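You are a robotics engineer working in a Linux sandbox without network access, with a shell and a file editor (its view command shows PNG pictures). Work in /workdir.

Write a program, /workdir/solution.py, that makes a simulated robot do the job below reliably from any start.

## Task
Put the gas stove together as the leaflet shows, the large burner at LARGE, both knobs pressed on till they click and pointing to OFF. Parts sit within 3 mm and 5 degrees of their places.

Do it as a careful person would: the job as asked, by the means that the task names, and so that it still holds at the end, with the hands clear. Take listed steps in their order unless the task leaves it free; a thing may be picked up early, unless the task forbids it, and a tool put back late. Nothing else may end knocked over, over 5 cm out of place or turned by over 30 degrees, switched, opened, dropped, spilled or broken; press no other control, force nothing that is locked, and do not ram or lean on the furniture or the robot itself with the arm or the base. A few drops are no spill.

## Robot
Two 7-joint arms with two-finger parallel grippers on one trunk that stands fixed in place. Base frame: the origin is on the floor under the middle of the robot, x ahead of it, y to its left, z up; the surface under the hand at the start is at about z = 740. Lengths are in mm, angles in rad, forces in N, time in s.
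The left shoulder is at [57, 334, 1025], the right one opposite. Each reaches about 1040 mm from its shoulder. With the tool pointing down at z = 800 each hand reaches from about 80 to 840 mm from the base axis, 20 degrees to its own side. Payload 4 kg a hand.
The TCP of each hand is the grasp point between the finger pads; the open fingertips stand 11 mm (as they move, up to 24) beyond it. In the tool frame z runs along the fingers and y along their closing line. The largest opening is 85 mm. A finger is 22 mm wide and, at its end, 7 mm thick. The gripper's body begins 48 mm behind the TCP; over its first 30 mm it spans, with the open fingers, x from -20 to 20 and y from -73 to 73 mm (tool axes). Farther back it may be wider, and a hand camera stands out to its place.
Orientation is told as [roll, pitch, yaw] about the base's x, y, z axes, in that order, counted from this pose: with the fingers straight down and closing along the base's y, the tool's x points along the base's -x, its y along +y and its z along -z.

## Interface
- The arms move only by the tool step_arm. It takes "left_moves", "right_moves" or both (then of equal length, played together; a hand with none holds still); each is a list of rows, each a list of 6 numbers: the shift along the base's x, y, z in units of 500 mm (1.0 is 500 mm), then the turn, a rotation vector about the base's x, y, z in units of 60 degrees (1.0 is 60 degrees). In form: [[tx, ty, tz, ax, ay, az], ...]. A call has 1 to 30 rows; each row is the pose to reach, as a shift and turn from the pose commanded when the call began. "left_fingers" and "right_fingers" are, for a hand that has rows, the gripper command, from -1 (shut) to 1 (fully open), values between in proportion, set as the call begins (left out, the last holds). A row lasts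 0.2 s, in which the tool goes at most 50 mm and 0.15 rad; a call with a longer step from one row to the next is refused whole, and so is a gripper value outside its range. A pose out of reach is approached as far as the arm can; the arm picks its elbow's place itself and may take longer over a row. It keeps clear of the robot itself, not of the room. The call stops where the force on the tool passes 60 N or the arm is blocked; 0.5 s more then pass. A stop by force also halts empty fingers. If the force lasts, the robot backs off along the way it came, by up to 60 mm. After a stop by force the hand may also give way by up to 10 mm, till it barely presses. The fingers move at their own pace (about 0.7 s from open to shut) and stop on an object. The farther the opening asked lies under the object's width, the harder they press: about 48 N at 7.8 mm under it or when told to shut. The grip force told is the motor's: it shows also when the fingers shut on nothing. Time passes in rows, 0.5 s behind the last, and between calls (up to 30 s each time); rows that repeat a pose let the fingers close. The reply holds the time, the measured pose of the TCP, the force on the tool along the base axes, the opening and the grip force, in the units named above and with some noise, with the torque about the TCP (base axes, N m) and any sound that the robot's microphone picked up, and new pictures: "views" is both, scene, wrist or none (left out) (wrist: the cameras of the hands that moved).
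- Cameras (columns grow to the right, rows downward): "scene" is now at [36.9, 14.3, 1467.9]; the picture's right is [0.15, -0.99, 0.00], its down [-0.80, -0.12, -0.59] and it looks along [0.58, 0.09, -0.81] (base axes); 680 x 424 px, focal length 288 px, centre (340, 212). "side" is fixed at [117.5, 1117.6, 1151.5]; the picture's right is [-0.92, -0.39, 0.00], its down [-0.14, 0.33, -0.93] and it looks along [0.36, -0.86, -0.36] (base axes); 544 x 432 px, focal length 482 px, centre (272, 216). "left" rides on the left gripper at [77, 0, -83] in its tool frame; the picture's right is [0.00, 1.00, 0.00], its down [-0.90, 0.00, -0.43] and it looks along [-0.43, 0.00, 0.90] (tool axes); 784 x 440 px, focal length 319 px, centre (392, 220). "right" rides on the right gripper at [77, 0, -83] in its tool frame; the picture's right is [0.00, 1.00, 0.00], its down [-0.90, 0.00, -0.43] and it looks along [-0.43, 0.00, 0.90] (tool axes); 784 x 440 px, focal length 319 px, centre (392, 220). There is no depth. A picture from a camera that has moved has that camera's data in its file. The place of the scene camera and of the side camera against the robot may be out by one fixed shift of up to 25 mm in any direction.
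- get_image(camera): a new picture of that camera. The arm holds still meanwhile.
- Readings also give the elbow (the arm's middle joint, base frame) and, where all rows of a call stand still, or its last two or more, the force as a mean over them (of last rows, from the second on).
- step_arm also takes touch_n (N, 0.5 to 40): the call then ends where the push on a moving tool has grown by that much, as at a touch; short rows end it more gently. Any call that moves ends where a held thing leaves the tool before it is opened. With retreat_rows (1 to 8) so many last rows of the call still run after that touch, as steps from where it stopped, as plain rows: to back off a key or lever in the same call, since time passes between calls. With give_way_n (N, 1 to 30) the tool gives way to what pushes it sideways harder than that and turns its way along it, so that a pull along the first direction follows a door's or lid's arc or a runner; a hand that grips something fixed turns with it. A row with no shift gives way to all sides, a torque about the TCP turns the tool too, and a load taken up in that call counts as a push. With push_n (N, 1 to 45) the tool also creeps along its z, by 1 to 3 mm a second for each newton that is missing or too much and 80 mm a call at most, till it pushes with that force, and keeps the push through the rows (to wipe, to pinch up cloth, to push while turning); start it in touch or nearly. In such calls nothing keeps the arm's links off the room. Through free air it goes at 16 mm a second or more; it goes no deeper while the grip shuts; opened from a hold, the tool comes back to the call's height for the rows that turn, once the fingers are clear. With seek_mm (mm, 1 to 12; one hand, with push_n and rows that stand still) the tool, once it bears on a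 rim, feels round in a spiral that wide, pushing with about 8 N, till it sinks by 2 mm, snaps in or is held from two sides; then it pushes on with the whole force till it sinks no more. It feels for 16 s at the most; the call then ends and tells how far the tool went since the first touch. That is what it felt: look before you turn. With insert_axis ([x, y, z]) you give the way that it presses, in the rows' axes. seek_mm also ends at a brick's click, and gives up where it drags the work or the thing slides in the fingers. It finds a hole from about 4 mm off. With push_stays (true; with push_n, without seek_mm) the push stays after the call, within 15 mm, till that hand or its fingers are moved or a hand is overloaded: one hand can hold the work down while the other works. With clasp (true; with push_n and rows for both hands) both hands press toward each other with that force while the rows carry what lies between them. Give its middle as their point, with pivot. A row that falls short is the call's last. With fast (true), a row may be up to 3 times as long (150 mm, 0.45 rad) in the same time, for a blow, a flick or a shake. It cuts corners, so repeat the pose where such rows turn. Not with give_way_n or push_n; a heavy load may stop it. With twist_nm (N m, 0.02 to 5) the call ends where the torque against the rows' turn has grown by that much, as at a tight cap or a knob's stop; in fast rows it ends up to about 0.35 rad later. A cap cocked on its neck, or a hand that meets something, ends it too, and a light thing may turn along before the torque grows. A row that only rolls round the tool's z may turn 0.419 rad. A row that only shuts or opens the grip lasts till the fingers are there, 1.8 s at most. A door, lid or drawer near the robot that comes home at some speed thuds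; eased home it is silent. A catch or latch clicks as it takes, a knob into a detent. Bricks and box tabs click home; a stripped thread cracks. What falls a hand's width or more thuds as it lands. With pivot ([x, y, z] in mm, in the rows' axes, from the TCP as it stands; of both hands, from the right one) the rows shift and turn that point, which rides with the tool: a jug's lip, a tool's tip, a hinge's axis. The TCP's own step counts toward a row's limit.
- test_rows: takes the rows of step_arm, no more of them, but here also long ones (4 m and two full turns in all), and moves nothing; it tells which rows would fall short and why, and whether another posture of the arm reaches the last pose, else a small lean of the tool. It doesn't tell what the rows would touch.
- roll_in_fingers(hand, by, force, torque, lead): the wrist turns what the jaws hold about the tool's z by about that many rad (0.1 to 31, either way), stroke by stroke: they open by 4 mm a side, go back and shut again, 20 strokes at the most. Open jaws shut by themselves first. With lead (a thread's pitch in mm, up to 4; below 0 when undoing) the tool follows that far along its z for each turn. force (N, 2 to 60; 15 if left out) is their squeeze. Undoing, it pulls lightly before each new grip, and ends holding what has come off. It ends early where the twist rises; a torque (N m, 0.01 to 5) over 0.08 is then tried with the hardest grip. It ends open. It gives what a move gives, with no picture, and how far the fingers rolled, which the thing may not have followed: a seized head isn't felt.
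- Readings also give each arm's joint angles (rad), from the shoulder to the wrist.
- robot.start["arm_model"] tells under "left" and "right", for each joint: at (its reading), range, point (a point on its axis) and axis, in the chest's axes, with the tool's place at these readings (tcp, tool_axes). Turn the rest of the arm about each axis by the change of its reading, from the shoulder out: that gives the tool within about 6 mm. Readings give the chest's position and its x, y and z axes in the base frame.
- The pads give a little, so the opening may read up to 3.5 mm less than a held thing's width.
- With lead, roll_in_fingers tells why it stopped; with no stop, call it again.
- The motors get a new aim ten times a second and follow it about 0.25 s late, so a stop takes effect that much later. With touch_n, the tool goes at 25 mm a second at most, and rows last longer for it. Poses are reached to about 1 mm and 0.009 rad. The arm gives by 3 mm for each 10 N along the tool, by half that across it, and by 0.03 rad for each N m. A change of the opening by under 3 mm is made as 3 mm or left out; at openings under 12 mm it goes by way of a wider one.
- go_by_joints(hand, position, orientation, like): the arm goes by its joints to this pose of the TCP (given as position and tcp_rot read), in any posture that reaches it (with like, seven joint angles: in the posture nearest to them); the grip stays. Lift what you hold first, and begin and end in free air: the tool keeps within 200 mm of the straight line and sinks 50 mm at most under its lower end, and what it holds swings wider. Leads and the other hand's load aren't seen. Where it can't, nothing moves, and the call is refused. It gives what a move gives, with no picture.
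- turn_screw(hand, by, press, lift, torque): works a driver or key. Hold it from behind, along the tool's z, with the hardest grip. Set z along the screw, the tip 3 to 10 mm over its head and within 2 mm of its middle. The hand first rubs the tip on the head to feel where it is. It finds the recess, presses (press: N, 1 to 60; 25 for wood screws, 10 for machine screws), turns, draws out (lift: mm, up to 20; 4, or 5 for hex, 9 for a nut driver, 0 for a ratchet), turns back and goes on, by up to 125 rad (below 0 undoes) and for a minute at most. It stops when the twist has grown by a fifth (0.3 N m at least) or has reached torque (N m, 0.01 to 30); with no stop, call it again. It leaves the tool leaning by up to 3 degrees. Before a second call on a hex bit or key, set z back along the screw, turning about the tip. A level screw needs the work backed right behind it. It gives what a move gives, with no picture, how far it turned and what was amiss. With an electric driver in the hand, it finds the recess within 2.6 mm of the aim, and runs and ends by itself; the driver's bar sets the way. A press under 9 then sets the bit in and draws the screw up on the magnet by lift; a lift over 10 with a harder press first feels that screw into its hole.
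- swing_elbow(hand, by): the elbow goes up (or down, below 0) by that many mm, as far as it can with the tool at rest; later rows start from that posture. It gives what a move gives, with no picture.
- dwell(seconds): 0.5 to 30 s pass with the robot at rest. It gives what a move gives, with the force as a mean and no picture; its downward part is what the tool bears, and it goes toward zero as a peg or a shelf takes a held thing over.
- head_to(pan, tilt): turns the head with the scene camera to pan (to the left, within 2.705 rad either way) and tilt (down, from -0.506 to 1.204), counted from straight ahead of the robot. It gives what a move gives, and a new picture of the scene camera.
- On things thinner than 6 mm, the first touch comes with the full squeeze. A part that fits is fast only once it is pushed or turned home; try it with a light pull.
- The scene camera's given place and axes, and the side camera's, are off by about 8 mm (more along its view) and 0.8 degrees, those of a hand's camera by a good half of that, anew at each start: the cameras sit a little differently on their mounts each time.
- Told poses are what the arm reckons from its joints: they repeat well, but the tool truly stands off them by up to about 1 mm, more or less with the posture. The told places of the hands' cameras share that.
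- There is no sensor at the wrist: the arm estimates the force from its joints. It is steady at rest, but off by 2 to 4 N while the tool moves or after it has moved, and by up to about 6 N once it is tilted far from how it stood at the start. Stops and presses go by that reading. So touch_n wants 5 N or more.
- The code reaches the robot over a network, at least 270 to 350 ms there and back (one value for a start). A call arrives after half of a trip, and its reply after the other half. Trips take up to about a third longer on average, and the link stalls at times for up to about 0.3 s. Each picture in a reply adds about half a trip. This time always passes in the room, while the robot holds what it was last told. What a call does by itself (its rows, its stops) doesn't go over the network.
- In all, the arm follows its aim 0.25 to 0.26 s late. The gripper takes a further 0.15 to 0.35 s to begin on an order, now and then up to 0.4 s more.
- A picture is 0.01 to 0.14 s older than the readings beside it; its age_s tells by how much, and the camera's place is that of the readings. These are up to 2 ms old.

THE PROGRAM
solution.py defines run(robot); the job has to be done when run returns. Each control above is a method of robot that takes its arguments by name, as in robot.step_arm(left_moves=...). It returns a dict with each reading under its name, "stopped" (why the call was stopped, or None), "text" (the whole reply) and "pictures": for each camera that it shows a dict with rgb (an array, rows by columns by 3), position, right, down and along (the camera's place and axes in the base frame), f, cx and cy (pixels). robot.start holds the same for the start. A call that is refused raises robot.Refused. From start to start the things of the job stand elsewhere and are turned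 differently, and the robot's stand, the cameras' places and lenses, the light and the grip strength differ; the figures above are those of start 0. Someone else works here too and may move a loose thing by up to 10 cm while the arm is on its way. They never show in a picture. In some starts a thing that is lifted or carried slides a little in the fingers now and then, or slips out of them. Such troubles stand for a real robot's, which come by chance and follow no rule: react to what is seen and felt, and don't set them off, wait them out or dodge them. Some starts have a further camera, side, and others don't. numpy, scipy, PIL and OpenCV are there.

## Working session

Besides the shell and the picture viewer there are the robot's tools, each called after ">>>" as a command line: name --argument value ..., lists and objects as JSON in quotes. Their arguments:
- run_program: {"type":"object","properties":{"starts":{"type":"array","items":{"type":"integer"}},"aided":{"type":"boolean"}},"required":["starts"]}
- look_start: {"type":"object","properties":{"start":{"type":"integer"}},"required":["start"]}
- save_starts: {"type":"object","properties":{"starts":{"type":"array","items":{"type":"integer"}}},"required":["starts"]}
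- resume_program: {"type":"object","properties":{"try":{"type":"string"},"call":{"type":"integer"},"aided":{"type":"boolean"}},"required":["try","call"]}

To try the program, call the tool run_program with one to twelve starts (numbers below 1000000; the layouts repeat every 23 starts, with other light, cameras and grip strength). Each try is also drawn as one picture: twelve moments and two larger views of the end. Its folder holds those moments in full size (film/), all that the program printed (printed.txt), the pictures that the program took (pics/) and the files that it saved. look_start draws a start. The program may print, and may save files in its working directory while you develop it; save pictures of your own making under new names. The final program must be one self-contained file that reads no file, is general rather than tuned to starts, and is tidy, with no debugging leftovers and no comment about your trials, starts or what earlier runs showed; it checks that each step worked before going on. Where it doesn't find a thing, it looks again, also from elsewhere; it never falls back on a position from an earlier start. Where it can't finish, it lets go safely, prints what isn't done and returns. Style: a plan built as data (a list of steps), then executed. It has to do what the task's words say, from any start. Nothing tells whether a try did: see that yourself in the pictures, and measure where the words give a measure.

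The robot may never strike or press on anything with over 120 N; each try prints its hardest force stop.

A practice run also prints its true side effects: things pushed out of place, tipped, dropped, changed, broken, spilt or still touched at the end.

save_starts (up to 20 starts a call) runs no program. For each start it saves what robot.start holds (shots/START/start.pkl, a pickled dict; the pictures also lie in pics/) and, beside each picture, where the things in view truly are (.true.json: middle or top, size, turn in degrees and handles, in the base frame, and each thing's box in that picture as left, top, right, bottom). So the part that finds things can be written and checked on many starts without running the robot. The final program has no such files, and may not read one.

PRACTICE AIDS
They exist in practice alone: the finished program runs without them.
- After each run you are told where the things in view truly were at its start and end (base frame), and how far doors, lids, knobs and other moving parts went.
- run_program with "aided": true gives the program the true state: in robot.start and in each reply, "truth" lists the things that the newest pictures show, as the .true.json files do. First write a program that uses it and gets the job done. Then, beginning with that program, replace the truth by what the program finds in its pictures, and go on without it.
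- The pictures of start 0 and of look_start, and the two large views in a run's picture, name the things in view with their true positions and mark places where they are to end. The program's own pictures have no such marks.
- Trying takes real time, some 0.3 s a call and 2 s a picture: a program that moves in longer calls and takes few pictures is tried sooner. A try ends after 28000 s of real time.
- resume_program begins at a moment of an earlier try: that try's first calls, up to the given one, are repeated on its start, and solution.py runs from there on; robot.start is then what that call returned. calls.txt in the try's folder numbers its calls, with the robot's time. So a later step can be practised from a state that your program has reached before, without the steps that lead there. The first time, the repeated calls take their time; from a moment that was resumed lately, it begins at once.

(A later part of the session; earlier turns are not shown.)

```bash
cd /workdir; cp -r src backup/src_014; cat src/10_geometry.py src/20_vision.py
```

```text
"""Puts the gas stove together as its leaflet shows.

The plan is a list of steps, one for each part. Lengths are in mm, angles in rad, forces in N.
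"""
from collections import Counter
from dataclasses import dataclass, field
from functools import partial

import cv2
import numpy as np
from scipy.optimize import least_squares
from scipy.spatial.transform import Rotation

UP = np.array([0.0, 0.0, 1.0])
TABLE_Z = 740.0


# ---------------------------------------------------------------------------------------------
# Poses
# ---------------------------------------------------------------------------------------------

def vec(*values):
    return np.array(values, float)


def norm(v):
    return float(np.linalg.norm(v))


def wrap(angle, period=2 * np.pi):
    return (angle + period / 2) % period - period / 2


def turn(rotvec):
    return Rotation.from_rotvec(rotvec).as_matrix()


def rotvec_of(matrix):
    return Rotation.from_matrix(matrix).as_rotvec()


def turn_between(a, b):
    """The smallest turn that brings the unit vector a to b."""
    axis = np.cross(a, b)
    if norm(axis) < 1e-9:
        return np.eye(3) if a @ b > 0 else turn(vec(np.pi, 0, 0))
    return turn(axis / norm(axis) * np.arctan2(norm(axis), a @ b))


def heading(angle):
    return vec(np.cos(angle), np.sin(angle), 0)


class Pose:
    """A place p with axes R."""

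    def __init__(self, p, R=None):
        self.p = np.array(p, float)
        self.R = np.eye(3) if R is None else R

    def __matmul__(self, other):
        return Pose(self.out(other.p), self.R @ other.R)

    def inverse(self):
        return Pose(-self.R.T @ self.p, self.R.T)

    def out(self, points):
        return np.asarray(points, float) @ self.R.T + self.p

    def into(self, points):
        return (np.asarray(points, float) - self.p) @ self.R

    def shifted(self, by):
        return Pose(self.p + by, self.R)

    def spun(self, angle):
        """Turned about its own z."""
        return Pose(self.p, self.R @ turn(UP * angle))

    def at_height(self, z):
        return Pose(vec(self.p[0], self.p[1], z), self.R)

    @property
    def yaw(self):
        return float(np.arctan2(self.R[1, 0], self.R[0, 0]))

    @property
    def tilt(self):
        return float(np.arccos(np.clip(self.R[2, 2], -1, 1)))


def flat_pose(p, yaw=0.0):
    return Pose(p, turn(UP * yaw))


# ---------------------------------------------------------------------------------------------
# Shapes of the parts: origin in the middle of the underside, z up
# ---------------------------------------------------------------------------------------------

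@dataclass
class Tube:
    inner: float
    outer: float
    bottom: float
    top: float
    flare: float = 0.0

    def holds(self, points, shrink):
        z = points[..., 2]
        r = np.hypot(points[..., 0], points[..., 1]) - self.flare * (z - self.bottom)
        inner = self.inner + shrink if self.inner else -1
        return (r > inner) & (r < self.outer - shrink) & (z > self.bottom + shrink) & (z < self.top - shrink)


@dataclass
class Block:
    low: tuple
    high: tuple
    yaw: float = 0.0

    def holds(self, points, shrink):
        local = points @ turn(UP * self.yaw)
        return np.all((local > vec(*self.low) + shrink) & (local < vec(*self.high) - shrink), axis=-1)

    def corners(self):
        grid = np.stack(np.meshgrid(*zip(self.low, self.high), indexing='ij'), -1).reshape(-1, 3)
        return grid @ turn(UP * self.yaw).T

    def distance(self, points):
        """Signed distance of points from a block that is not turned."""
        beyond = np.maximum(vec(*self.low) - points, points - vec(*self.high))
        return np.linalg.norm(np.maximum(beyond, 0), axis=-1) + np.minimum(beyond.max(-1), 0)


def circle(radius, z):
    """Points and tangents along a round edge."""
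    a = np.linspace(0, 2 * np.pi, int(np.clip(radius * 2.4, 20, 120)), endpoint=False)
    return np.stack([radius * np.cos(a), radius * np.sin(a), z + 0 * a, -np.sin(a), np.cos(a), 0 * a], 1)


def line(a, b, yaw=0.0, spacing=3.0):
    """Points and tangents along a straight edge."""
    a, b = turn(UP * yaw) @ vec(*a), turn(UP * yaw) @ vec(*b)
    count = max(2, int(norm(b - a) / spacing))
    along = (np.arange(count)[:, None] + 0.5) / count
    return np.hstack([a + along * (b - a), np.tile((b - a) / norm(b - a), (count, 1))])


@dataclass(eq=False)
class Shape:
    name: str
    colour: str
    radius: float
    height: float
    solids: list
    edges: list
    period: float = 0.0     # the turn after which the part looks the same; 0 for a round one
    slots: float = 0.0      # the height of a row of slots round its wall, if it has one
    _clouds: dict = field(default_factory=dict)

    def __post_init__(self):
        self.edges = np.vstack(self.edges)

    def holds(self, points, shrink=0.0):
        return np.any([solid.holds(points, shrink) for solid in self.solids], axis=0)

    def cloud(self, spacing):
        """Points on the skin of the part, about that far apart."""
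        if spacing not in self._clouds:
            side = np.arange(0.5, self.radius, 1.0)
            side = np.r_[-side, side]
            grid = np.stack(np.meshgrid(side, side, np.arange(0.5, self.height, 1.0)), -1).reshape(-1, 3)
            grid = grid[self.holds(grid)]
            grid = grid[~self.holds(grid, 1.1)]
            outward = grid[np.argsort(-np.linalg.norm(grid, axis=1))]
            self._clouds[spacing] = outward[np.unique(np.floor(outward / spacing), axis=0, return_index=True)[1]]
        return self._clouds[spacing]


def cup_shape(name, r):
    return Shape(name, 'grey', r, 35,
                 [Tube(18.75, 23, 0, 14.5), Tube(0, r, 14, 19), Tube(15, r - 9, 18, 25), Tube(0, 8, 18, 35)],
                 [circle(r - 0.4, 18.6), circle(r - 0.6, 14.5), circle(r - 9.4, 24.9), circle(15.45, 24.8),
                  circle(7.9, 34.6), circle(22.7, 0.3), circle(19, 0.3)])


def flame_ring_shape(name, r):
    return Shape(name, 'brass', r, 15, [Tube(r - 8.4, r, 0, 15)],
                 [circle(r - 0.2, 14.7), circle(r - 8.3, 14.2), circle(r - 0.25, 0.4), circle(r - 8.3, 0.9)],
                 slots=11.0)


def lid_shape(name, r):
    return Shape(name, 'dark', r, 11, [Tube(13.7, r, 6, 11), Tube(13.7, r - 10, 0, 7)],
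                 [circle(r - 0.15, 10.7), circle(r - 0.35, 6.6), circle(13.75, 10.2), circle(13.85, 1.3),
                  circle(r - 10.3, 0.3)])


def support_shape():
    solids, edges = [Tube(77.5, 82.8, 0, 10.7)], [circle(r, z) for r in (77.65, 82.6) for z in (0.2, 10.5)]
    for yaw in np.pi / 4 + np.arange(4) * np.pi / 2:
        solids += [Block((78, -2.5, 10), (89.8, 2.5, 65.2), yaw), Block((41, -2.5, 52), (80, 2.5, 65.2), yaw)]
        for y in (-2.35, 2.35):
            edges += [line((43, y, 64.9), (88, y, 64.9), yaw), line((43, y, 52.25), (76, y, 52.25), yaw),
                      line((89.6, y, 14), (89.6, y, 63), yaw), line((78.2, y, 14), (78.2, y, 50), yaw)]
    return Shape('pan support', 'dark', 91, 65.5, solids, edges, np.pi / 2)


def knob_shape():
    """The white mark on the fin points along x."""
    edges = [circle(18.75, 0.3), circle(18.7, 12.4), line((1.65, -1.2, 28.7), (1.65, 1.2, 28.7), spacing=0.7),
             line((16.5, -1.2, 28.7), (16.5, 1.2, 28.7), spacing=0.7)]
    for side in (-1, 1):
        edges += [line((-16, 5.05 * side, 27.7), (16, 5.05 * side, 27.7)),
                  line((18.2 * side, -3.5, 27.7), (18.2 * side, 3.5, 27.7), spacing=1.7),
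                  line((3, 1.85 * side, 28.7), (16, 1.85 * side, 28.7), spacing=1.2)]
    solids = [Tube(0, 19, 0, 12.7), Block((-18.5, -5.3, 11), (18.5, 5.3, 28))]
    return Shape('knob', 'dark', 19.5, 28.5, solids, edges, 2 * np.pi)


TRAY = Shape('drip tray', 'grey', 76, 14, [Tube(18.6, 68.5, 0, 3), Tube(64.4, 68.1, 0, 14, 0.57)],
             [circle(75.9, 13.9), circle(72.7, 13.95), circle(65.75, 3), circle(18.5, 3)])
CUP = {'LARGE': cup_shape('large burner cup', 34), 'SMALL': cup_shape('small burner cup', 28)}
BURNER = Shape('centre burner', 'brass', 13, 34, [Tube(0, 13, 0, 31), Tube(0, 10.5, 30, 34)],
               [circle(9.9, 34), circle(12.8, 30.7), circle(12.75, 0.1)], slots=26.5)
FLAME_RING = {'LARGE': flame_ring_shape('large flame ring', 34), 'SMALL': flame_ring_shape('small flame ring', 28)}
LID = {'LARGE': lid_shape('large burner lid', 35), 'SMALL': lid_shape('small burner lid', 29)}
SUPPORT = support_shape()
KNOB_RING = Shape('knob ring', 'red', 24, 8, [Tube(9.1, 24, 0, 8)],
                  [circle(23.75, 7.7), circle(23.65, 0.5), circle(9.25, 7.3), circle(9.2, 0.9)])
KNOB = knob_shape()
SHAPES = [TRAY, *CUP.values(), BURNER, *FLAME_RING.values(), *LID.values(), SUPPORT, KNOB_RING, KNOB]

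POST = Shape('burner post', 'grey', 18, 16, [Tube(0, 18, 0, 14.5), Tube(0, 16.5, 14, 16)], [circle(11, 16)])
SPINDLE = Shape('spindle', 'brass', 8.5, 20, [Tube(0, 8.5, 0, 8), Tube(0, 3, 7, 20)],
                [circle(2.8, 19.7), circle(3, 8), circle(8.3, 7.7)])

# The stove's frame: on its top, midway between the burner posts, x to the back (where OFF is).
STOVE_HEIGHT = 70.0
STOVE_BODY = Block((-185, -260, -STOVE_HEIGHT), (115, 260, 0))
GAS_PIPE = Block((115, -206, -50), (152, -194, -30))
FIXTURE_AT = {(shape, side): vec(x, y * side, 0)
              for shape, x, y in ((POST, 0, 135), (SPINDLE, -143, 60)) for side in (1, -1)}
LABEL_AT = {side: vec(-128, 183 * side, 0) for side in (1, -1)}
STOVE_MARKS = [mark for side in (1, -1) for mark in (      # place, colour, radius of a disc as large
    (vec(0, 135 * side, 16), 'dark', 11.0), (vec(-107.2, 60 * side, 0), 'dark', 2.0),
    (vec(-138.8, 60 * side + 36, 0), 'red', 5.6), (vec(-172.7, 60 * side, 0), 'red', 2.6))]
STOVE_PRINT = [Block((x - a, y - b, 0), (x + a, y + b, 0)) for side in (1, -1) for x, y, a, b in (
    (-126, 183 * side, 10, 37), (-103, 60 * side, 8, 14), (-138, 60 * side + 36, 12, 7), (-172, 60 * side, 6, 4))]

# The leaflet's frame: in the middle of its lower edge, x to the back.
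LEAFLET_HALF_WIDTH = 210.0
LEAFLET_TOP = vec(150, 0, 263)


@dataclass(eq=False)
class Thing:
    shape: Shape
    pose: Pose
    score: float = 1.0

    @property
    def middle(self):
        return self.pose.out(UP * self.shape.height / 2)

    def cloud(self, spacing=5.0):
        return self.pose.out(self.shape.cloud(spacing))

    def turned(self, R, pivot=None):
        pivot = self.middle if pivot is None else pivot
        return Thing(self.shape, Pose(pivot + R @ (self.pose.p - pivot), R @ self.pose.R), self.score)

    def shifted(self, by):
        return Thing(self.shape, self.pose.shifted(by), self.score)


# ---------------------------------------------------------------------------------------------
# The gripper, in tool axes
# ---------------------------------------------------------------------------------------------

CAMERA_AT = vec(77, 0, -83)
CAMERA_ALONG = vec(-0.431, 0, 0.902)
FINGERS_DOWN = np.diag([-1.0, 1.0, -1.0])


def tool_axes(roll, pitch, yaw):
    return Rotation.from_euler('xyz', [roll, pitch, yaw]).as_matrix() @ FINGERS_DOWN


def fingertip(opening):
    """How far the fingertips stand beyond the TCP."""
    return float(np.sqrt(57.15 ** 2 - (opening / 2 - 5.7) ** 2) - 32.8)


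def finger_blocks(opening):
    t, h = fingertip(opening), opening / 2
    blocks = []
    for x, near, far, back, front in ((11, h, h + 7.5, t - 38, t), (9, h, h + 14, t - 40, t - 6),
                                      (15, max(h - 8, 0), h + 31, t - 58, t - 38),
                                      (20, max(h - 25, 0), min(73, h + 48), -62, t - 54)):
        blocks += [Block((-x, near, back), (x, far, front)), Block((-x, -far, back), (x, -near, front))]
    return blocks


def corners_of(blocks):
    return np.vstack([block.corners() for block in blocks])


BODY_BLOCKS = [Block((-20, -42, -105), (20, 42, -48)), Block((-20, -73, -100), (20, 73, -60)),
               Block((-44, -44, -350), (44, 44, -103)), Block((40, -18, -125), (98, 18, -78)),
               Block((-60, -22, -125), (-38, 22, -83)), Block((30, -50, -178), (82, 50, -138))]
BODY_CORNERS = corners_of(BODY_BLOCKS)


# ---------------------------------------------------------------------------------------------
# Pictures
# ---------------------------------------------------------------------------------------------

def sample(image, uv, method=cv2.INTER_LINEAR):
    """The picture's values at the places uv (any shape, last axis column and row); 0 outside."""
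    flat = np.clip(uv.reshape(-1, 2), -9, 9999).astype(np.float32)
    count = len(flat)
    flat = np.vstack([flat, np.zeros((1024 - count % 1024, 2), np.float32)]).reshape(-1, 1024, 2)
    values = cv2.remap(image, flat, None, method)
    return values.reshape(-1, *image.shape[2:])[:count].reshape(*uv.shape[:-1], *image.shape[2:])


def disc(radius):
    return cv2.getStructuringElement(cv2.MORPH_ELLIPSE, (2 * radius + 1, 2 * radius + 1))


def table_colour(rgb):
    """The colour of the green table top in this picture, or None if little of it shows."""
    small = cv2.resize(rgb, None, fx=0.25, fy=0.25, interpolation=cv2.INTER_AREA).reshape(-1, 3) + 1.0
    green = np.log(small[:, 1] ** 2 / (small[:, 0] * small[:, 2])) / 2
    chosen = small[(green > 0.12) & (small[:, 1] > small[:, 0] * 1.04) & (small[:, 1] > 50)]
    return np.median(chosen, axis=0) if len(chosen) > 0.04 * len(small) else None


class View:
    """A picture with the true pose of its camera; `free` marks what the robot does not hide."""

    def __init__(self, picture, tool=None, mount=None, table=None):
        self.rgb, self.tool = np.asarray(picture['rgb']), tool
        self.f, self.centre = picture['f'], vec(picture['cx'], picture['cy']) - 0.5
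        axes = np.stack([picture['right'], picture['down'], picture['along']], 1).astype(float)
        self.told = Pose(picture['position'], turn(rotvec_of(axes)))
        self.camera = self.told if mount is None else self.told @ mount
        self.free = np.zeros(self.rgb.shape[:2], np.uint8)
        self.free[2:-2, 2:-2] = 1
        seen = table_colour(self.rgb)
        self.table = seen if seen is not None else table
        self.tone = cv2.GaussianBlur(np.sqrt(self.rgb.astype(np.float32) + 4), (0, 0), 0.6)
        self._colours = None

    def project(self, points):
        local = self.camera.into(points)
        return self.centre + self.f * local[..., :2] / np.maximum(local[..., 2:], 1.0)

    def shows(self, points):
        return sample(self.free, self.project(points), cv2.INTER_NEAREST) > 0

    def outline(self, corners, margin):
        """Mask of the convex body with these corners."""
        mask = np.zeros_like(self.free)
        pairs = corners[:, None, None] + np.linspace(0, 1, 9)[:, None] * (corners[None] - corners[:, None])[:, :, None]
        points = pairs.reshape(-1, 3)
        points = points[self.camera.into(points)[:, 2] > 8]
        if len(points) > 2:
            cv2.fillConvexPoly(mask, cv2.convexHull(np.round(self.project(points)).astype(np.int32)), 1)
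        return cv2.dilate(mask, disc(margin)) if margin else mask

    def hide(self, pose, blocks, margin):
        for block in blocks:
            self.free &= 1 - self.outline(pose.out(block.corners()), margin)

    def table_top(self):
        """Mask of the table top with what stands on it."""
        green = cv2.morphologyEx((self.colour('green') * self.free).astype(np.uint8), cv2.MORPH_OPEN, disc(3))
        _, labels, stats, _ = cv2.connectedComponentsWithStats(green)
        pixels = cv2.findNonZero(green * (stats[labels, 4] > max(400, 0.04 * stats[1:, 4].max(initial=0))))
        mask = np.zeros_like(green)
        return mask if pixels is None else cv2.fillConvexPoly(mask, cv2.convexHull(pixels), 1)

    def colour(self, name):
        """How far each pixel belongs to a colour class (0 to 1), judged against the table's green."""
        if self._colours is None:
            table = vec(115, 140, 115) if self.table is None else self.table
            relative = np.log((cv2.GaussianBlur(self.rgb.astype(np.float32), (0, 0), 0.7) + 6) / (table + 6))
            relative = relative.astype(np.float32)
            red, blue = relative[..., 0] - relative[..., 1], relative[..., 2] - relative[..., 1]
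            light = relative.mean(-1)
            dip = light - cv2.morphologyEx(light, cv2.MORPH_CLOSE, disc(11))
            is_red = (red > 0.45) & (blue > -0.2)
            brass = (red - blue > 0.38) & (red > 0.12) & ~is_red
            plain = ~is_red & ~brass
            neutral = plain & (red + blue > np.clip(0.5 * np.log(table[1] ** 2 / (table[0] * table[2])), 0.12, 0.2))
            black = plain & ((light < -1.0) | ((dip < -0.4) & (light < -0.45)))
            self._colours = {'red': is_red, 'brass': brass, 'green': plain & ~neutral & ~black,
                             'dark': np.maximum(black, neutral * np.clip(-light / 0.4, 0, 1)),
                             'grey': neutral * np.clip((light + 1.1) / 0.6, 0, 1)}
        return self._colours[name].astype(np.float32)


def square(centre, half, step, R=None):
    """A level grid of points round centre."""
    side = np.arange(-np.ceil(half / step), np.ceil(half / step) + 1) * step
    grid = np.stack([*np.meshgrid(side, side, indexing='ij'), np.zeros((len(side),) * 2)], -1)
    return Pose(centre, R).out(grid)


# ---------------------------------------------------------------------------------------------
# Fitting a shape to the edges in a picture
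# ---------------------------------------------------------------------------------------------

EDGE_STRONG = 0.22      # change of tone per pixel


def hidden_by(thing, points, eye):
    """Which points the thing hides from the eye."""
    local = thing.pose.into(points)
    rays = thing.pose.into(eye) - local
    rays /= np.linalg.norm(rays, axis=1, keepdims=True)
    middle = UP * thing.shape.height / 2
    reach = np.hypot(thing.shape.radius, thing.shape.height / 2)
    nearest = ((middle - local) * rays).sum(1, keepdims=True)
    along = np.maximum(nearest + np.arange(-reach, reach, 1.0), 0.8)
    return thing.shape.holds(local[:, None] + along[..., None] * rays[:, None], 0.45).any(1)


def visible_edges(view, thing, others=(), most=10000):
    """The thing's edge points that the view shows (in the thing's frame), and their normals in the picture."""
    edges = thing.shape.edges[::max(1, len(thing.shape.edges) // (2 * most))]
    points = thing.pose.out(edges[:, :3])
    keep = view.shows(points)
    for blocker in (thing, *others):
        if keep.any():
            keep[keep] = ~hidden_by(blocker, points[keep], view.camera.p)
    edges, points = edges[keep], points[keep]
    tangents = view.project(points + 0.5 * edges[:, 3:] @ thing.pose.R.T) - view.project(points)
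    tangents /= np.linalg.norm(tangents, axis=1, keepdims=True) + 1e-9
    return edges[:, :3], np.stack([-tangents[:, 1], tangents[:, 0]], 1)


def edge_strength(view, uv, normals):
    step = sample(view.tone, uv + 0.6 * normals) - sample(view.tone, uv - 0.6 * normals)
    return np.sqrt((step ** 2).mean(-1)) / 1.2


def best_shift(view, thing, shifts, others=()):
    """The shift of the thing that lays its edges best on the picture's, and how well (0 to 1)."""
    points, normals = visible_edges(view, thing, others)
    if len(points) < 12:
        return np.zeros(3), 0.0
    every = max(1, len(points) // 160)
    uv = view.project(thing.pose.out(points[::every])[None] + shifts[:, None])
    scores = np.tanh(edge_strength(view, uv, normals[::every]) / (2 * EDGE_STRONG)).mean(1)
    return shifts[scores.argmax()], float(scores.max())


def nearest_edges(view, uv, normals, reach):
    """For each point, how far along its normal the picture has an edge, and that edge's strength."""
    offsets = np.arange(-reach - 0.5, reach + 0.6, 0.5)
    tangents = np.stack([normals[:, 1], -normals[:, 0]], 1)
    places = uv[:, None] + offsets[:, None] * normals[:, None]
    strength = np.mean([edge_strength(view, places + side * tangents[:, None], normals[:, None])
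                        for side in (-1, 0, 1)], axis=0)
    left, middle, right = strength[:, :-2], strength[:, 1:-1], strength[:, 2:]
    peaks = np.where((middle >= left) & (middle > right), middle, 0)
    index = (np.sqrt(peaks) * np.exp(-0.5 * (offsets[1:-1] / reach) ** 2)).argmax(1)
    rows = np.arange(len(uv))
    a, b, c = left[rows, index], middle[rows, index], right[rows, index]
    fine = np.clip(0.5 * (a - c) / np.minimum(a - 2 * b + c, -1e-6), -0.5, 0.5)
    return offsets[1:-1][index] + 0.5 * fine, peaks[rows, index]


def fit_edges(views, thing, spread, others=(), frame=None, reaches=(3.0, 2.0, 1.5, 1.5)):
    """Refines the thing's pose on the edges in the views.

    spread holds how far it may shift and turn, along and about the axes of frame. The score of the
    result is the share of its visible edges that the pictures bear out.
    """
    frame = np.eye(3) if frame is None else frame
    wobble = 0.4 if len(views) > 1 else 0.0     # pixels by which views from different postures disagree

    def moved(x):
        shift, rotation = (x[:6] * spread).reshape(2, 3) @ frame.T
        return thing.turned(turn(rotation)).pose.shifted(shift)

    x, score = np.zeros(6 + 2 * len(views)), 0.0
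    for reach in reaches:
        pose, slopes, errors, strengths = moved(x), [], [], []
        nudged = [moved(x[:6] + 0.01 * axis) for axis in np.eye(6)]
        for view, own in zip(views, np.eye(len(x))[6:].reshape(-1, 2, len(x)) * wobble):
            points, normals = visible_edges(view, Thing(thing.shape, pose), others)
            if len(points):
                uv = view.project(pose.out(points))
                error, strength = nearest_edges(view, uv + own @ x, normals, reach)
                slopes.append(normals @ own)
                slopes[-1][:, :6] = np.stack([((view.project(n.out(points)) - uv) * normals).sum(1) / 0.01
                                              for n in nudged], 1)
                errors.append(error)
                strengths.append(strength)
        if sum(map(len, errors)) < 12:
            return Thing(thing.shape, thing.pose, 0.0)
        slopes, errors, strengths = np.vstack(slopes), np.concatenate(errors), np.concatenate(strengths)
        trust = np.clip(strengths / EDGE_STRONG - 0.35, 0, 1.5)
        step = np.zeros(len(x))
        for _ in range(6):
            weights = trust / (1 + ((errors - slopes @ step) / (0.35 * reach)) ** 2)
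            step = np.linalg.solve(slopes.T @ (weights[:, None] * slopes) + np.eye(len(x)),
                                   slopes.T @ (weights * errors) - x)
        x = x + step
        score = float(np.mean((np.abs(errors - slopes @ step) < 0.9) & (strengths > 0.6 * EDGE_STRONG)))
    return Thing(thing.shape, moved(x), score)


def knob_direction(view, pose):
    """The knob's pose turned about its axis so that x points to the white mark; None if none shows."""
    angles = np.arange(0, 2 * np.pi, 0.04)
    radii = np.arange(5.0, 16.1, 1.0)
    spokes = np.stack([np.outer(np.cos(angles), radii), np.outer(np.sin(angles), radii),
                       np.full((len(angles), len(radii)), KNOB.height)], -1)
    points = pose.out(spokes)
    light = sample(view.tone, view.project(points)).min(-1) * view.shows(points)
    spoke = light.mean(1)
    contrast = spoke - np.maximum(np.roll(spoke, 11), np.roll(spoke, -11))
    if contrast.max() < 1.2:
        return None
    near = np.maximum(contrast - 0.5 * contrast.max(), 0) * (np.abs(wrap(angles - angles[contrast.argmax()])) < 0.5)
    angle = np.arctan2(near @ np.sin(angles), near @ np.cos(angles))
    return pose.spun(angle)


# ---------------------------------------------------------------------------------------------
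# Finding parts by colour and outline
# ---------------------------------------------------------------------------------------------

CELL = 2.0


@dataclass
class Floor:
    """The table top, as one view shows it."""
    view: View
    z: float
    free: np.ndarray


def match_outline(floor, thing, search):
    """Slides the thing's outline over the picture; gives the place where its colour fits best."""
    view = floor.view
    eye, points = view.camera.p, thing.pose.out(thing.shape.cloud(1.0))
    shadow = eye + (points - eye) * ((eye[2] - floor.z) / (eye[2] - points[:, 2]))[:, None]
    centre = vec(*(shadow[:, :2].min(0) + shadow[:, :2].max(0)) / 2, floor.z)
    half = int(np.abs(shadow - centre)[:, :2].max() / CELL) + 5
    size = 2 * half + 1
    fine = np.zeros((3 * size, 3 * size), np.uint8)
    cells = np.round((shadow - centre)[:, :2] * 3 / CELL).astype(int) + 3 * half + 1
    fine[cells[:, 0], cells[:, 1]] = 1
    fine = cv2.morphologyEx(fine, cv2.MORPH_CLOSE, np.ones((3, 3), np.uint8))
    body, halo = (cv2.resize(mask.astype(np.float32), (size, size), interpolation=cv2.INTER_AREA)
                  for mask in (fine, cv2.dilate(fine, disc(10)) - cv2.dilate(fine, disc(3))))
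    steps = int(search / CELL)
    uv = view.project(square(centre, (half + steps) * CELL - 0.01, CELL))
    seen = sample(floor.free, uv, cv2.INTER_NEAREST).astype(np.float32)
    own = sample(view.colour(thing.shape.colour), uv) * seen
    foreign = (1 - sample(view.colour('green'), uv)) * seen

    def share(image, kernel, least):
        return (cv2.matchTemplate(image, kernel, cv2.TM_CCORR)
                / np.maximum(cv2.matchTemplate(seen, kernel, cv2.TM_CCORR), least * kernel.sum()))

    scores = share(own, body, 0.75) - 0.5 * share(own, halo, 0.3) - 0.5 * share(foreign, halo, 0.3)
    cell = np.unravel_index(scores.argmax(), scores.shape)
    shift = vec(cell[0] - steps, cell[1] - steps, 0) * CELL
    shift *= 1 - (points[:, 2].mean() - floor.z) / (eye[2] - floor.z)
    return Thing(thing.shape, thing.pose.shifted(shift), float(scores.max()))


def match_turned(floor, thing, search):
    """Like match_outline, but also tries turns of a part that is not round."""
    best = match_outline(floor, thing, search)
    if best.score < 0.25:
        return best
    step = 0.1 if thing.shape is SUPPORT else 0.5
    rounds = [np.arange(0, min(thing.shape.period, np.pi), step), (-step / 2, 0, step / 2)]
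    for turns in rounds if thing.shape.period else [(0,)]:
        best = max((match_outline(floor, Thing(thing.shape, Pose(best.pose.p, turn(UP * angle) @ best.pose.R)), 10)
                    for angle in turns), key=lambda t: t.score)
    return best


def find_parts(floor, shapes, centre, half):
    """All things of these shapes that stand on the floor within a square round centre."""
    view, found = floor.view, []
    eye = view.camera.p
    grid = square(vec(centre[0], centre[1], floor.z), half, CELL)
    uv = view.project(grid)
    steep = np.linalg.norm(grid[..., :2] - eye[:2], axis=-1) < 2.2 * (eye[2] - floor.z)
    for colour in sorted({shape.colour for shape in shapes}):
        blobs = ((sample(view.colour(colour) * floor.free, uv) > 0.5) & steep).astype(np.uint8)
        _, _, stats, middles = cv2.connectedComponentsWithStats(cv2.morphologyEx(blobs, cv2.MORPH_CLOSE, disc(1)))
        for (_, _, width, depth, area), (column, row) in zip(stats[1:], middles[1:]):
            extent = max(width, depth) * CELL
            for shape in shapes:
                if shape.colour == colour and 1.3 * shape.radius < extent < 420 and area * CELL ** 2 > 300:
                    place = grid[int(row), int(column)]
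                    place = place + vec(*(eye - place)[:2], 0) * shape.height / 2 / (eye[2] - floor.z)
                    found.append(match_turned(floor, Thing(shape, Pose(place)), max(extent / 2, 14)))
    return distinct([thing for thing in found if thing.score > 0.55])


def same_place(a, b):
    if (a.shape is SUPPORT) != (b.shape is SUPPORT):
        return False
    return norm((a.middle - b.middle)[:2]) < max(a.shape.radius, b.shape.radius) + 5


def distinct(things):
    """Of things that claim the same place, the best."""
    kept = []
    for thing in sorted(things, key=lambda t: -t.score):
        if not any(same_place(thing, other) for other in kept):
            kept.append(thing)
    return kept


ON_A_SURFACE = (3, 3, 0.05, 0.001, 0.001, 0.1)


def refine(view, thing, spread=ON_A_SURFACE, others=(), search=5.0):
    """The exact pose of a thing that stands within search of where it is thought to be."""
    shift, _ = best_shift(view, thing, square(np.zeros(3), search, 0.7).reshape(-1, 3), others)
    thing = thing.shifted(shift)
    if thing.shape is KNOB and thing.pose.tilt < 0.5:
        pointed = knob_direction(view, thing.pose)
        if pointed is None:
            return Thing(KNOB, thing.pose, 0.0)
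        shift, _ = best_shift(view, Thing(KNOB, pointed), square(np.zeros(3), 3, 0.5).reshape(-1, 3), others)
        thing = Thing(KNOB, knob_direction(view, pointed.shifted(shift)) or pointed)
    return fit_edges([view], thing, spread, others)
```

```bash
cd /workdir; cat src/25_posture.py src/30_stove.py src/40_hand.py
```

```text
# ---------------------------------------------------------------------------------------------
# Finding a part that has fallen, in whatever posture
# ---------------------------------------------------------------------------------------------

EDGE_BINS = 8


def thin_edges(view):
    """Mask of the picture's edges, and the direction across them at each pixel."""
    tone = cv2.GaussianBlur(view.tone, (0, 0), 0.8)
    slopes = np.stack([cv2.Sobel(tone, cv2.CV_32F, *order) / 8 for order in ((1, 0), (0, 1))])
    channel = (slopes ** 2).sum(0).argmax(-1)[None, ..., None]
    dx, dy = np.take_along_axis(slopes, channel, -1)[..., 0]
    edges = cv2.Canny((dx * 1000).astype(np.int16), (dy * 1000).astype(np.int16), 70, 130, L2gradient=True)
    return edges > 0, np.arctan2(dy, dx)


class Sighting:
    """What a view shows beyond the things that are known, with an eye to one shape."""

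    def __init__(self, view, shape, known, open_ground):
        self.view = view
        explained, covered = np.zeros_like(view.free), np.zeros_like(view.free)
        for thing in known:
            if view.shows(thing.cloud()).any():
                points, _ = visible_edges(view, thing)
                for u, v in np.round(view.project(thing.pose.out(points))).astype(int):
                    cv2.circle(explained, (int(u), int(v)), 3, 1, -1)
                if thing.shape.colour == shape.colour != 'grey':
                    for u, v in np.round(view.project(thing.cloud(2.0))).astype(int):
                        cv2.circle(covered, (int(u), int(v)), 4, 1, -1)
        edges, self.across = thin_edges(view)
        self.edges = edges & (explained == 0) & (view.free > 0)
        self.colour = view.colour(shape.colour) * (1 - 0.6 * covered)
        own = cv2.dilate(view.colour(shape.colour) * (1 - covered), disc(2))
        self.strange = (self.edges * open_ground * own).astype(np.float32)

    def edge_maps(self, blur):
        """For each direction, how near each pixel is to an edge that runs that way (0 to 1)."""
        maps = []
        for index in range(EDGE_BINS):
            alike = self.edges & (np.abs(wrap(self.across - index * np.pi / EDGE_BINS, np.pi)) < np.pi / EDGE_BINS)
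            distance = cv2.distanceTransform((~alike).astype(np.uint8), cv2.DIST_L2, 3)
            maps.append(np.exp(-0.5 * (np.minimum(distance, 50) / blur) ** 2))
        return np.where(self.view.free > 0, maps, 0.3).astype(np.float32)


def strange_places(sightings, shape, ground, count):
    """Where over the ground (a grid of points) the views show the most of something unknown."""
    votes, weights = np.zeros(ground.shape[:2]), np.full(ground.shape[:2], 0.3)
    middles, cell = ground + UP * min(shape.height, shape.radius) / 2, norm(ground[1, 0] - ground[0, 0])
    reach = np.hypot(shape.radius, shape.height / 2)
    for sighting in sightings:
        view = sighting.view
        scale = view.f / np.maximum(view.camera.into(middles)[..., 2], 50)
        density = sample(cv2.GaussianBlur(sighting.strange, (0, 0), 2.5), view.project(middles)) * scale
        shown = view.shows(middles) & (np.linalg.norm(middles - view.camera.p, axis=-1) < 620)
        kernel = disc(int(reach / cell) + 1).astype(np.float32)
        votes += np.sqrt(np.maximum(cv2.filter2D((density * shown).astype(np.float32), -1, kernel), 0)) * shown
        weights += shown
    votes = cv2.GaussianBlur((votes / weights).astype(np.float32), (0, 0), 0.3 * reach / cell)
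    places = []
    while len(places) < count and votes.max() ** 2 * cell ** 2 > 1.5 * shape.radius:
        places.append(ground[np.unravel_index(votes.argmax(), votes.shape)])
        votes[np.linalg.norm((ground - places[-1])[..., :2], axis=-1) < 1.7 * reach] = 0
    return places


def postures(shape):
    """Turns that cover all the ways in which the part can lie."""
    index = np.arange(170) + 0.5
    heights = 1 - 2 * index / len(index)
    axes = [UP, -UP] + [np.sqrt(1 - z * z) * heading(2.39996 * i) + z * UP for i, z in zip(index, heights)]
    spins = np.arange(5) / 5 * min(shape.period, np.pi) if shape.period else [0.0]
    return [turn_between(UP, axis) @ turn(UP * spin) for axis in axes for spin in spins]


def coarse_match(sightings, maps, thing, shifts):
    """The thing at the shift where its edges and its colour are met best."""
    scores, cloud = np.zeros(len(shifts)), thing.cloud()
    cloud = cloud[::max(1, len(cloud) // 20)]
    for sighting, edge_maps in zip(sightings, maps):
        view = sighting.view
        moves = view.project(thing.middle + shifts)[:, None] - view.project(thing.middle)
        points, normals = visible_edges(view, thing, most=45)
        if len(points) > 8:
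            bins = np.round(np.arctan2(normals[:, 1], normals[:, 0]) / np.pi * EDGE_BINS).astype(int) % EDGE_BINS
            uv = np.clip(view.project(thing.pose.out(points)) + moves + 0.5, 0, vec(*view.free.shape[::-1]) - 1)
            scores += edge_maps[bins, uv[..., 1].astype(int), uv[..., 0].astype(int)].mean(1)
        scores += 0.4 * sample(sighting.colour, view.project(cloud) + moves).mean(1)
    return Thing(thing.shape, thing.pose.shifted(shifts[scores.argmax()]), float(scores.max()))


def slot_contrast(views, thing, height):
    """How much the wall's tone varies from place to place at that height."""
    total, angles = 0.0, np.arange(0, 2 * np.pi, 0.5 / thing.shape.radius)
    outward = np.stack([np.cos(angles), np.sin(angles), 0 * angles], 1)
    points = thing.pose.out(outward * thing.shape.radius + UP * height)
    for view in views:
        rays = view.camera.p - points
        facing = ((outward @ thing.pose.R.T) * rays).sum(1) > 0.3 * np.linalg.norm(rays, axis=1)
        tone = sample(view.tone, view.project(points))[:, :2].mean(1)
        dip = np.minimum(np.roll(tone, 5), np.roll(tone, -5)) - tone
        total += float((np.clip(dip, 0, 2) ** 2)[facing & view.shows(points)].sum())
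    return total


def upended(thing):
    return thing.turned(turn(thing.pose.R[:, 0] * np.pi))


def height_over(ground, thing):
    """The gap under the thing; ground lets points down on the table or the stove."""
    cloud = thing.cloud(2.0)
    return float((cloud - ground(cloud))[:, 2].min()) - 0.5


def plausibility(sightings, thing, known, ground):
    """The fitted thing's score, lessened where its colour is missing or it can't rest there."""
    cloud = thing.cloud(2.0)
    colour = [sample(s.view.colour(thing.shape.colour), s.view.project(cloud[s.view.shows(cloud)])) for s in sightings]
    height = height_over(ground, thing)
    sunk = sum(other.shape.holds(other.pose.into(cloud), 1.5).mean() for other in known)
    propped = any(other.shape.holds(other.pose.into(cloud - 3 * UP), -1.0).any() for other in known)
    amiss = max(-height, 0 if propped else height)
    missing = max(0.0, 0.8 - np.concatenate([[0.0], *colour]).mean())
    return thing.score - 0.7 * missing - min(0.3, 0.04 * max(0.0, amiss - 1.5)) - min(0.3, 3 * sunk)


def find_posture(sightings, shape, place, known, ground):
    """The part as it lies on the ground at about that place, or on the known things there."""
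    views = [sighting.view for sighting in sightings]
    step = max(3.0, shape.radius / 14)
    maps = [s.edge_maps(0.75 * step * s.view.f / norm(s.view.camera.p - place)) for s in sightings]
    known = [thing for thing in known if norm((thing.pose.p - place)[:2]) < thing.shape.radius + shape.radius + 40]
    pile = max([thing.cloud()[:, 2].max() - place[2] for thing in known], default=0.0)
    level = square(np.zeros(3), 7 * step, step).reshape(-1, 3)
    shifts = np.vstack([level + UP * z for z in np.arange(0, min(pile, 56) + 0.1, 4.0)])
    rough = []
    for R in postures(shape):
        thing = Thing(shape, Pose(np.zeros(3), R))
        thing = thing.shifted(place - thing.middle)
        rough.append(coarse_match(sightings, maps, thing.shifted(-UP * height_over(ground, thing)), shifts))
    rough.sort(key=lambda thing: -thing.score)
    spread = (6, 6, 6, 0.25, 0.25, 0.25 if shape.period else 0.001)
    fits = [fit_edges(views, thing, spread, frame=thing.pose.R, reaches=(7.0, 5.0, 3.0, 2.0)) for thing in rough[:16]]
    fits.sort(key=lambda thing: -plausibility(sightings, thing, known, ground))
    fits = fits[:4] + [upended(thing) for thing in fits[:2]]
    if shape is KNOB:
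        fits += [Thing(shape, thing.pose.spun(np.pi)) for thing in fits[:4]]
    fits = [fit_edges(views, thing, spread, known, thing.pose.R, reaches=(3.0, 2.0, 1.5)) for thing in fits]
    best = max((Thing(shape, thing.pose, plausibility(sightings, thing, known, ground)) for thing in fits),
               key=lambda thing: thing.score)
    if shape.slots:
        right, wrong = (slot_contrast(views, best, height) for height in (shape.slots, shape.height - shape.slots))
        best = upended(best) if wrong > 1.5 * right else best
    return upended(best) if shape is KNOB_RING and best.pose.tilt > np.pi / 2 else best


# ---------------------------------------------------------------------------------------------
# The stove, its labels and the leaflet
# ---------------------------------------------------------------------------------------------

def locate_stove(view):
    """The stove's rough pose from its pair of large red flames and the marks round them, or None."""
    z = TABLE_Z + STOVE_HEIGHT
    grid = square(vec(*view.camera.p[:2], z), 520, 1.5)
    red = (sample(view.colour('red') * view.free, view.project(grid)) > 0.5).astype(np.uint8)
    _, _, stats, middles = cv2.connectedComponentsWithStats(red)
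    flames = [grid[int(round(row)), int(round(column))] for stat, (column, row) in zip(stats[1:], middles[1:])
              if 35 < stat[4] * 1.5 ** 2 < 220]
    left_flame, best, most = STOVE_MARKS[2][0], None, 3
    for a in flames:
        for b in flames:
            if abs(norm(a - b) - 120) < 8:
                R = turn(UP * (np.arctan2(*(a - b)[1::-1]) - np.pi / 2))
                stove = Pose(a - R @ left_flame, R)
                count = len(find_marks(view, stove, 8.0))
                if count > most and abs(stove.yaw) < np.pi / 2:
                    best, most = stove, count
    return best


def find_mark(view, place, colour, radius, slack):
    """The pixel at which the view shows the middle of a mark that lies near place, or None."""
    step = 0.3
    grid = square(place, 1.8 * radius + slack, step)
    uv = view.project(grid)
    seen = sample(view.free, uv, cv2.INTER_NEAREST) > 0
    if seen.mean() < 0.5:
        return None
    patch = sample(view.rgb, uv).astype(np.float32)
    value = cv2.GaussianBlur(-patch[..., 1] if colour == 'dark' else patch[..., 0] - patch[..., 1], (0, 0), 1.2)
    ground = np.median(value[seen])
    peak = value[seen & (np.linalg.norm(grid - place, axis=-1) < slack + 0.5 * radius)].max(initial=ground)
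    if peak - ground < 12:
        return None
    count, labels, stats, _ = cv2.connectedComponentsWithStats(((value > (ground + peak) / 2) | ~seen).astype(np.uint8))
    middles = []
    for index in range(1, count):
        column, row, width, height, area = stats[index]
        whole = min(column, row) > 0 and max(column + width, row + height) < len(grid) and seen[labels == index].all()
        disc_like = area > 0.66 * width * height and max(width, height) < 1.45 * min(width, height)
        if whole and 0.55 < area * step ** 2 / (np.pi * radius ** 2) < 1.7 and (disc_like or colour == 'red'):
            middles.append(grid[labels == index].mean(0))
    middles = [middle for middle in middles if norm(middle - place) < slack]
    return view.project(min(middles, key=lambda middle: norm(middle - place))) if middles else None


def find_marks(view, stove, slack, marks=STOVE_MARKS):
    """Pairs of a mark's place on the stove and its pixel."""
    pairs = [(place, find_mark(view, stove.out(place), colour, radius, slack)) for place, colour, radius in marks]
    return [(place, pixel) for place, pixel in pairs if pixel is not None]


def calibrate(views, stove, mount=None, top=None):
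    """Fits the stove's pose, and the camera's true seat on its mount unless that is given.

    top is the height of the stove top, if it has been felt. The arm may stand a little off its told pose in
    each view. Returns the mount and the stove, with the mean error in pixels (infinite if too few marks showed).
    """
    marks = [mark for mark in STOVE_MARKS if mount is None or mark[0][2] == 0]
    top, top_spread = (TABLE_Z + STOVE_HEIGHT, 1.0) if top is None else (top, 0.03)
    spread = np.r_[vec(3.5, 3.5, 3.5, 0.007, 0.007, 0.007) * (1.0 if mount is None else 1e-3),
                   100, 100, top_spread, 1, np.full(3 * len(views), 0.6)]
    mount, guess = mount or Pose(np.zeros(3)), flat_pose(vec(*stove.p[:2], top), stove.yaw)

    def unpack(x):
        x = x * spread
        seat = mount @ Pose(x[:3], turn(x[3:6]))
        for view, offset in zip(views, x[10:].reshape(-1, 3)):
            view.camera = (view.told @ seat).shifted(offset)
        return seat, guess.shifted(x[6:9]).spun(x[9])

    def misfit(x, found):
        pose = unpack(x)[1]
        errors = [view.project(pose.out(place)) - pixel for view, pairs in zip(views, found) for place, pixel in pairs]
        errors = np.concatenate(errors)
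        return np.r_[0.2 * x, errors / (1 + (errors / 0.8) ** 2) ** 0.25]

    x, error = np.zeros(len(spread)), np.inf
    for slack, least_radius in ((20.0, 5.0), (5.0, 0.0), (2.5, 0.0)):
        pose = unpack(x)[1]
        found = [find_marks(view, pose, slack, [mark for mark in marks if mark[2] >= least_radius]) for view in views]
        if sum(map(len, found)) < 1.5 * len(views):
            return *unpack(x), np.inf
        result = least_squares(misfit, x, args=(found,))
        x, error = result.x, float(np.abs(result.fun[len(x):]).mean())
    return *unpack(x), error


def word_picture(ink):
    """The inked part of a picture, brought to one size and contrast."""
    rows, columns = np.nonzero(ink > 0.5 * np.percentile(ink, 98))
    word = ink[rows.min():rows.max() + 1, columns.min():columns.max() + 1].astype(np.float32)
    word = cv2.GaussianBlur(cv2.resize(word, (100, 20), interpolation=cv2.INTER_AREA), (0, 0), 1.8)
    return (word - word.mean()) / (word.std() + 1e-6)


def label_vote(views, stove):
    """Above 0 if the stove's left label reads LARGE and its right one SMALL, below 0 the other way round."""
    words = {}
    for word in ('LARGE', 'SMALL'):
        canvas = np.zeros((60, 220), np.uint8)
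        cv2.putText(canvas, word, (8, 48), cv2.FONT_HERSHEY_SIMPLEX, 1.8, 255, 6)
        words[word] = word_picture(canvas)
    down, right = np.meshgrid(np.arange(-18, 18, 0.4), np.arange(-45, 45, 0.4), indexing='ij')
    vote = 0.0
    for view in views:
        for side, place in LABEL_AT.items():
            points = stove.out(place - np.stack([down, right, 0 * down], -1))
            if view.shows(points).all():
                grey = sample(view.tone, view.project(points)).mean(-1)
                seen = word_picture(cv2.morphologyEx(grey, cv2.MORPH_BLACKHAT, disc(8)) + 1e-3)
                vote += side * float((seen * (words['LARGE'] - words['SMALL'])).mean())
    return vote


def locate_leaflet(floor, stove):
    """The pose of the leaflet behind the stove, from its outline on the green table; or None."""
    view, slope = floor.view, LEAFLET_TOP / norm(LEAFLET_TOP)
    green = (view.colour('green') - 0.5) * floor.free
    best, score = Pose(vec(*stove.out(vec(200, 0, 0))[:2], floor.z)), 0.0
    for margin, reach, step, angles in ((12, 130, 8, np.arange(-0.35, 0.36, 0.035)),
                                        (3, 12, 2, np.arange(-0.04, 0.041, 0.01))):
        inside, outside = [], []
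        for y in np.linspace(-195, 195, 24):
            inside.append(vec(0, y, 0) + slope * margin)
            outside.append(vec(-margin, y, 0))
        for side in (-1, 1):
            for length in np.linspace(10, 120, 12):
                inside.append(vec(0, side * (LEAFLET_HALF_WIDTH - margin), 0) + slope * length)
                outside.append(vec(0, side * (LEAFLET_HALF_WIDTH + margin), 0) + slope * length)
        places, options = square(best.p, reach, step).reshape(-1, 1, 3), []
        for yaw in best.yaw + angles:
            there, beside = (sample(green, view.project(places + flat_pose(np.zeros(3), yaw).out(points))).mean(1)
                             for points in (inside, outside))
            index = (beside - there).argmax()
            options.append((float((beside - there)[index]), yaw, places[index, 0]))
        score, yaw, place = max(options, key=lambda option: option[0])
        best = flat_pose(place, yaw)
    return best if score > 0.35 else None


def leaflet_corners(leaflet):
    """The wedge that the leaflet fills with its stand."""
    return leaflet.out([corner + vec(0, side * LEAFLET_HALF_WIDTH, 0) for side in (-1, 1)
                        for corner in (np.zeros(3), LEAFLET_TOP, vec(LEAFLET_TOP[0] + 20, 0, 0))])


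def table_depth(floor):
    """The largest x at which the view shows the table top."""
    grid = square(vec(*floor.view.camera.p[:2], floor.z) + vec(250, 0, 0), 400, 5.0)
    green = (sample(floor.view.colour('green') * floor.free, floor.view.project(grid)) > 0.9).astype(np.uint8)
    green = cv2.morphologyEx(green, cv2.MORPH_OPEN, np.ones((9, 21), np.uint8))
    return float(grid[..., 0][green > 0].max(initial=0.0))


# ---------------------------------------------------------------------------------------------
# Moving a hand
# ---------------------------------------------------------------------------------------------

FOREARM_TO_TCP = 309.5
WRIST_REACH = (290.0, 724.0)
UPPER_ARM, FOREARM = 421.0, 314.0
REST_JOINTS = [-1.05, 0.29, -0.8, 1.71, 0.22, 1.24, 2.16]
FREE, CARRY, GUARDED = 44.0, 28.0, 5.0      # mm for each row


class Trouble(Exception):
    """A step did not go as planned; it may be tried again."""


class Unfinished(Exception):
    """The job can't go on."""


class Hand:
    def __init__(self, robot, name):
        self.robot, self.name = robot, name
        self.side = 1 if name == 'left' else -1
        self.shoulder = vec(*robot.start['arm_model'][name]['point'][1]) + robot.start['chest position']
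        self.rest = Pose(vec(400, 490 * self.side, 1020), tool_axes(0, 0, 1.2 * self.side))
        self.mount = None       # the camera's true pose in its told frame
        self.stove = None       # the stove's pose as this arm reckons it
        self.table = None       # the table's colour in this camera
        self.held = None        # the thing in the fingers, with its pose in tool axes
        self.grasp = None       # how it was taken
        self.dropped = None     # a thing that has slipped out, where it was last held
        self.arrived = True     # whether the last call went to its end
        self.clicked = False    # whether a click was heard since this was cleared
        self.read(robot.start)
        self.aim = self.tool

    def read(self, reply):
        self.tool = Pose(reply[f'{self.name}_position'], tool_axes(*reply[f'{self.name}_tcp_rot']))
        self.opening = float(np.clip(reply[f'{self.name}_grip_width'], 0, 85))
        self.joints = vec(*reply[f'{self.name}_joint angles'])
        self.force = vec(*reply[f'{self.name}_ft_force'])  #DEV

    def wrist(self, pose):
        """Where the wrist is for this tool pose, seen from the shoulder."""
        return pose.p - FOREARM_TO_TCP * pose.R[:, 2] - self.shoulder

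    def angles(self, pose):
        """Roll, pitch and yaw of the pose; the yaw is counted the way round that the last joint can go."""
        roll, pitch, yaw = Rotation.from_matrix(pose.R @ FINGERS_DOWN).as_euler('xyz')
        middle = np.arctan2(*self.wrist(pose)[1::-1]) + 2.2 * self.side
        return vec(roll, pitch, middle + wrap(yaw - middle))

    def strain(self, pose, slack=0.0):
        """How awkward the pose is for the arm: 0 when easy, infinite when out of reach."""
        wrist = self.wrist(pose)
        reach, bearing = norm(wrist), np.arctan2(wrist[1], wrist[0])
        twist = self.side * (self.angles(pose)[2] - bearing)
        if not (WRIST_REACH[0] - 15 * slack < reach < WRIST_REACH[1] + 4 * slack
                and -0.1 - 0.2 * slack < twist < 4.7 + 0.3 * slack and abs(bearing) < 1.75):
            return np.inf
        rise = np.arcsin(wrist[2] / reach) - np.arccos((FOREARM ** 2 + reach ** 2 - UPPER_ARM ** 2) / (2 * FOREARM * reach))
        bend = np.arccos(np.clip((np.cos(rise) * heading(bearing) + np.sin(rise) * UP) @ pose.R[:, 2], -1, 1))
        if bend > 1.95 + 0.05 * slack:
            return np.inf
        return (max(0.0, reach - 700) / 30 + max(0.0, 370 - reach) / 60 + max(0.0, bend - 1.7) * 4
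                + max(0.0, 0.45 - bend) * 3 + max(0.0, 0.4 - twist) + max(0.0, twist - 3.6))

    def between(self, start, goal, step, turn_step=0.13):
        """Poses on the straight way from start to goal, goal included."""
        first, last = self.angles(start), self.angles(goal)
        count = max(1, int(np.ceil(max(norm(goal.p - start.p) / step, np.abs(last - first) @ (1, 1, 1) / turn_step))))
        return [Pose(start.p + share * (goal.p - start.p), tool_axes(*(first + share * (last - first))))
                for share in np.arange(1, count + 1) / count]

    def way(self, goals, step, turn_step=0.13):
        starts = [self.aim, *goals[:-1]]
        return [pose for start, goal in zip(starts, goals) for pose in self.between(start, goal, step, turn_step)]

    def rows(self, poses):
        return [[float(v) for v in (*(pose.p - self.aim.p) / 500, *rotvec_of(pose.R @ self.aim.R.T) / (np.pi / 3))]
                for pose in poses]

    def can_reach(self, goals):
        """Asks the robot whether the arm can go through these poses from where it is."""
        poses = self.way(goals, 400.0, 1.2)
        reply = self.robot.test_rows(**{f'{self.name}_moves': self.rows(poses[:30])})
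        return 'fall short' not in reply['text']

    def play(self, poses, opening=None, **options):
        """One call of the arm through the poses."""
        if opening is not None:
            options[f'{self.name}_fingers'] = float(np.clip(opening / 42.5 - 1, -1, 1))
        reply = self.robot.step_arm(**{f'{self.name}_moves': self.rows(poses)}, **options)
        self.read(reply)
        self.aim = poses[-1]
        self.clicked |= any(sound in str(reply.get('heard', '')) for sound in ('snap', 'click'))
        self.arrived = not reply['stopped'] and 'out of reach' not in reply['text']
        if not self.arrived or 'push_n' in options:
            self.aim = self.tool
        if self.held and ('left the tool' in reply['text'] or self.opening < max(1.5, self.grasp.width - 6)):
            self.dropped, self.held = Thing(self.held.shape, self.tool @ self.held.pose), None
            raise Trouble(f'the {self.dropped.shape.name} slipped out of the fingers')
        return reply

    def move(self, *goals, step=FREE, opening=None):
        """Goes through free air along straight lines; raises Trouble if it does not get there."""
        poses = self.way(goals, step, 0.13 * min(1.0, 0.3 + step / FREE))
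        poses.append(poses[-1])
        while poses:
            count = 20 if len(poses) > 21 else len(poses)
            reply = self.play(poses[:count], opening)
            poses, opening = poses[count:], None
            if reply['stopped'] or (not self.arrived and norm(self.tool.p - goals[-1].p) > 3 and not poses):
                raise Trouble(f'the {self.name} hand fell short: {reply["stopped"] or "out of reach"}')
            if poses and not self.arrived:
                poses = self.way([poses[0]], step)[:-1] + poses

    def feel(self, goal, force, step=GUARDED):
        """Goes to the goal, but stops at a touch of that force; tells whether it touched."""
        poses = self.way([goal], step)
        for first in range(0, len(poses), 30):
            reply = self.play(poses[first:first + 30], touch_n=force)
            if not self.arrived:
                return bool(reply['stopped'])
        return False

    def grip(self, opening):
        self.play([self.aim] * 5, opening)

    def go_to_rest(self):
        """From free air to the resting pose, in the arm's usual posture."""
        roll, pitch, yaw = self.angles(self.rest)
        try:
            self.read(self.robot.go_by_joints(hand=self.name, position=[float(v) for v in self.rest.p],
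                                              orientation=[float(roll), float(pitch), float(yaw)], like=REST_JOINTS))
            self.aim = self.tool
        except self.robot.Refused:
            self.move(self.rest)

    def look(self):
        """A picture of the hand's camera. Later moves count from where the tool truly stood for it."""
        reply = self.play([self.aim], views='wrist')
        self.aim = self.tool
        view = View(reply['pictures'][self.name], self.tool, self.mount, self.table)
        view.hide(self.tool, finger_blocks(self.opening), 14 if self.mount is None else 3)
        self.table = view.table
        return view


def looking_at(point, distance, pitch, yaw):
    """The tool pose that has the point in the middle of the hand's picture."""
    R = tool_axes(0, pitch, yaw)
    return Pose(point - R @ (CAMERA_AT + distance * CAMERA_ALONG), R)
```

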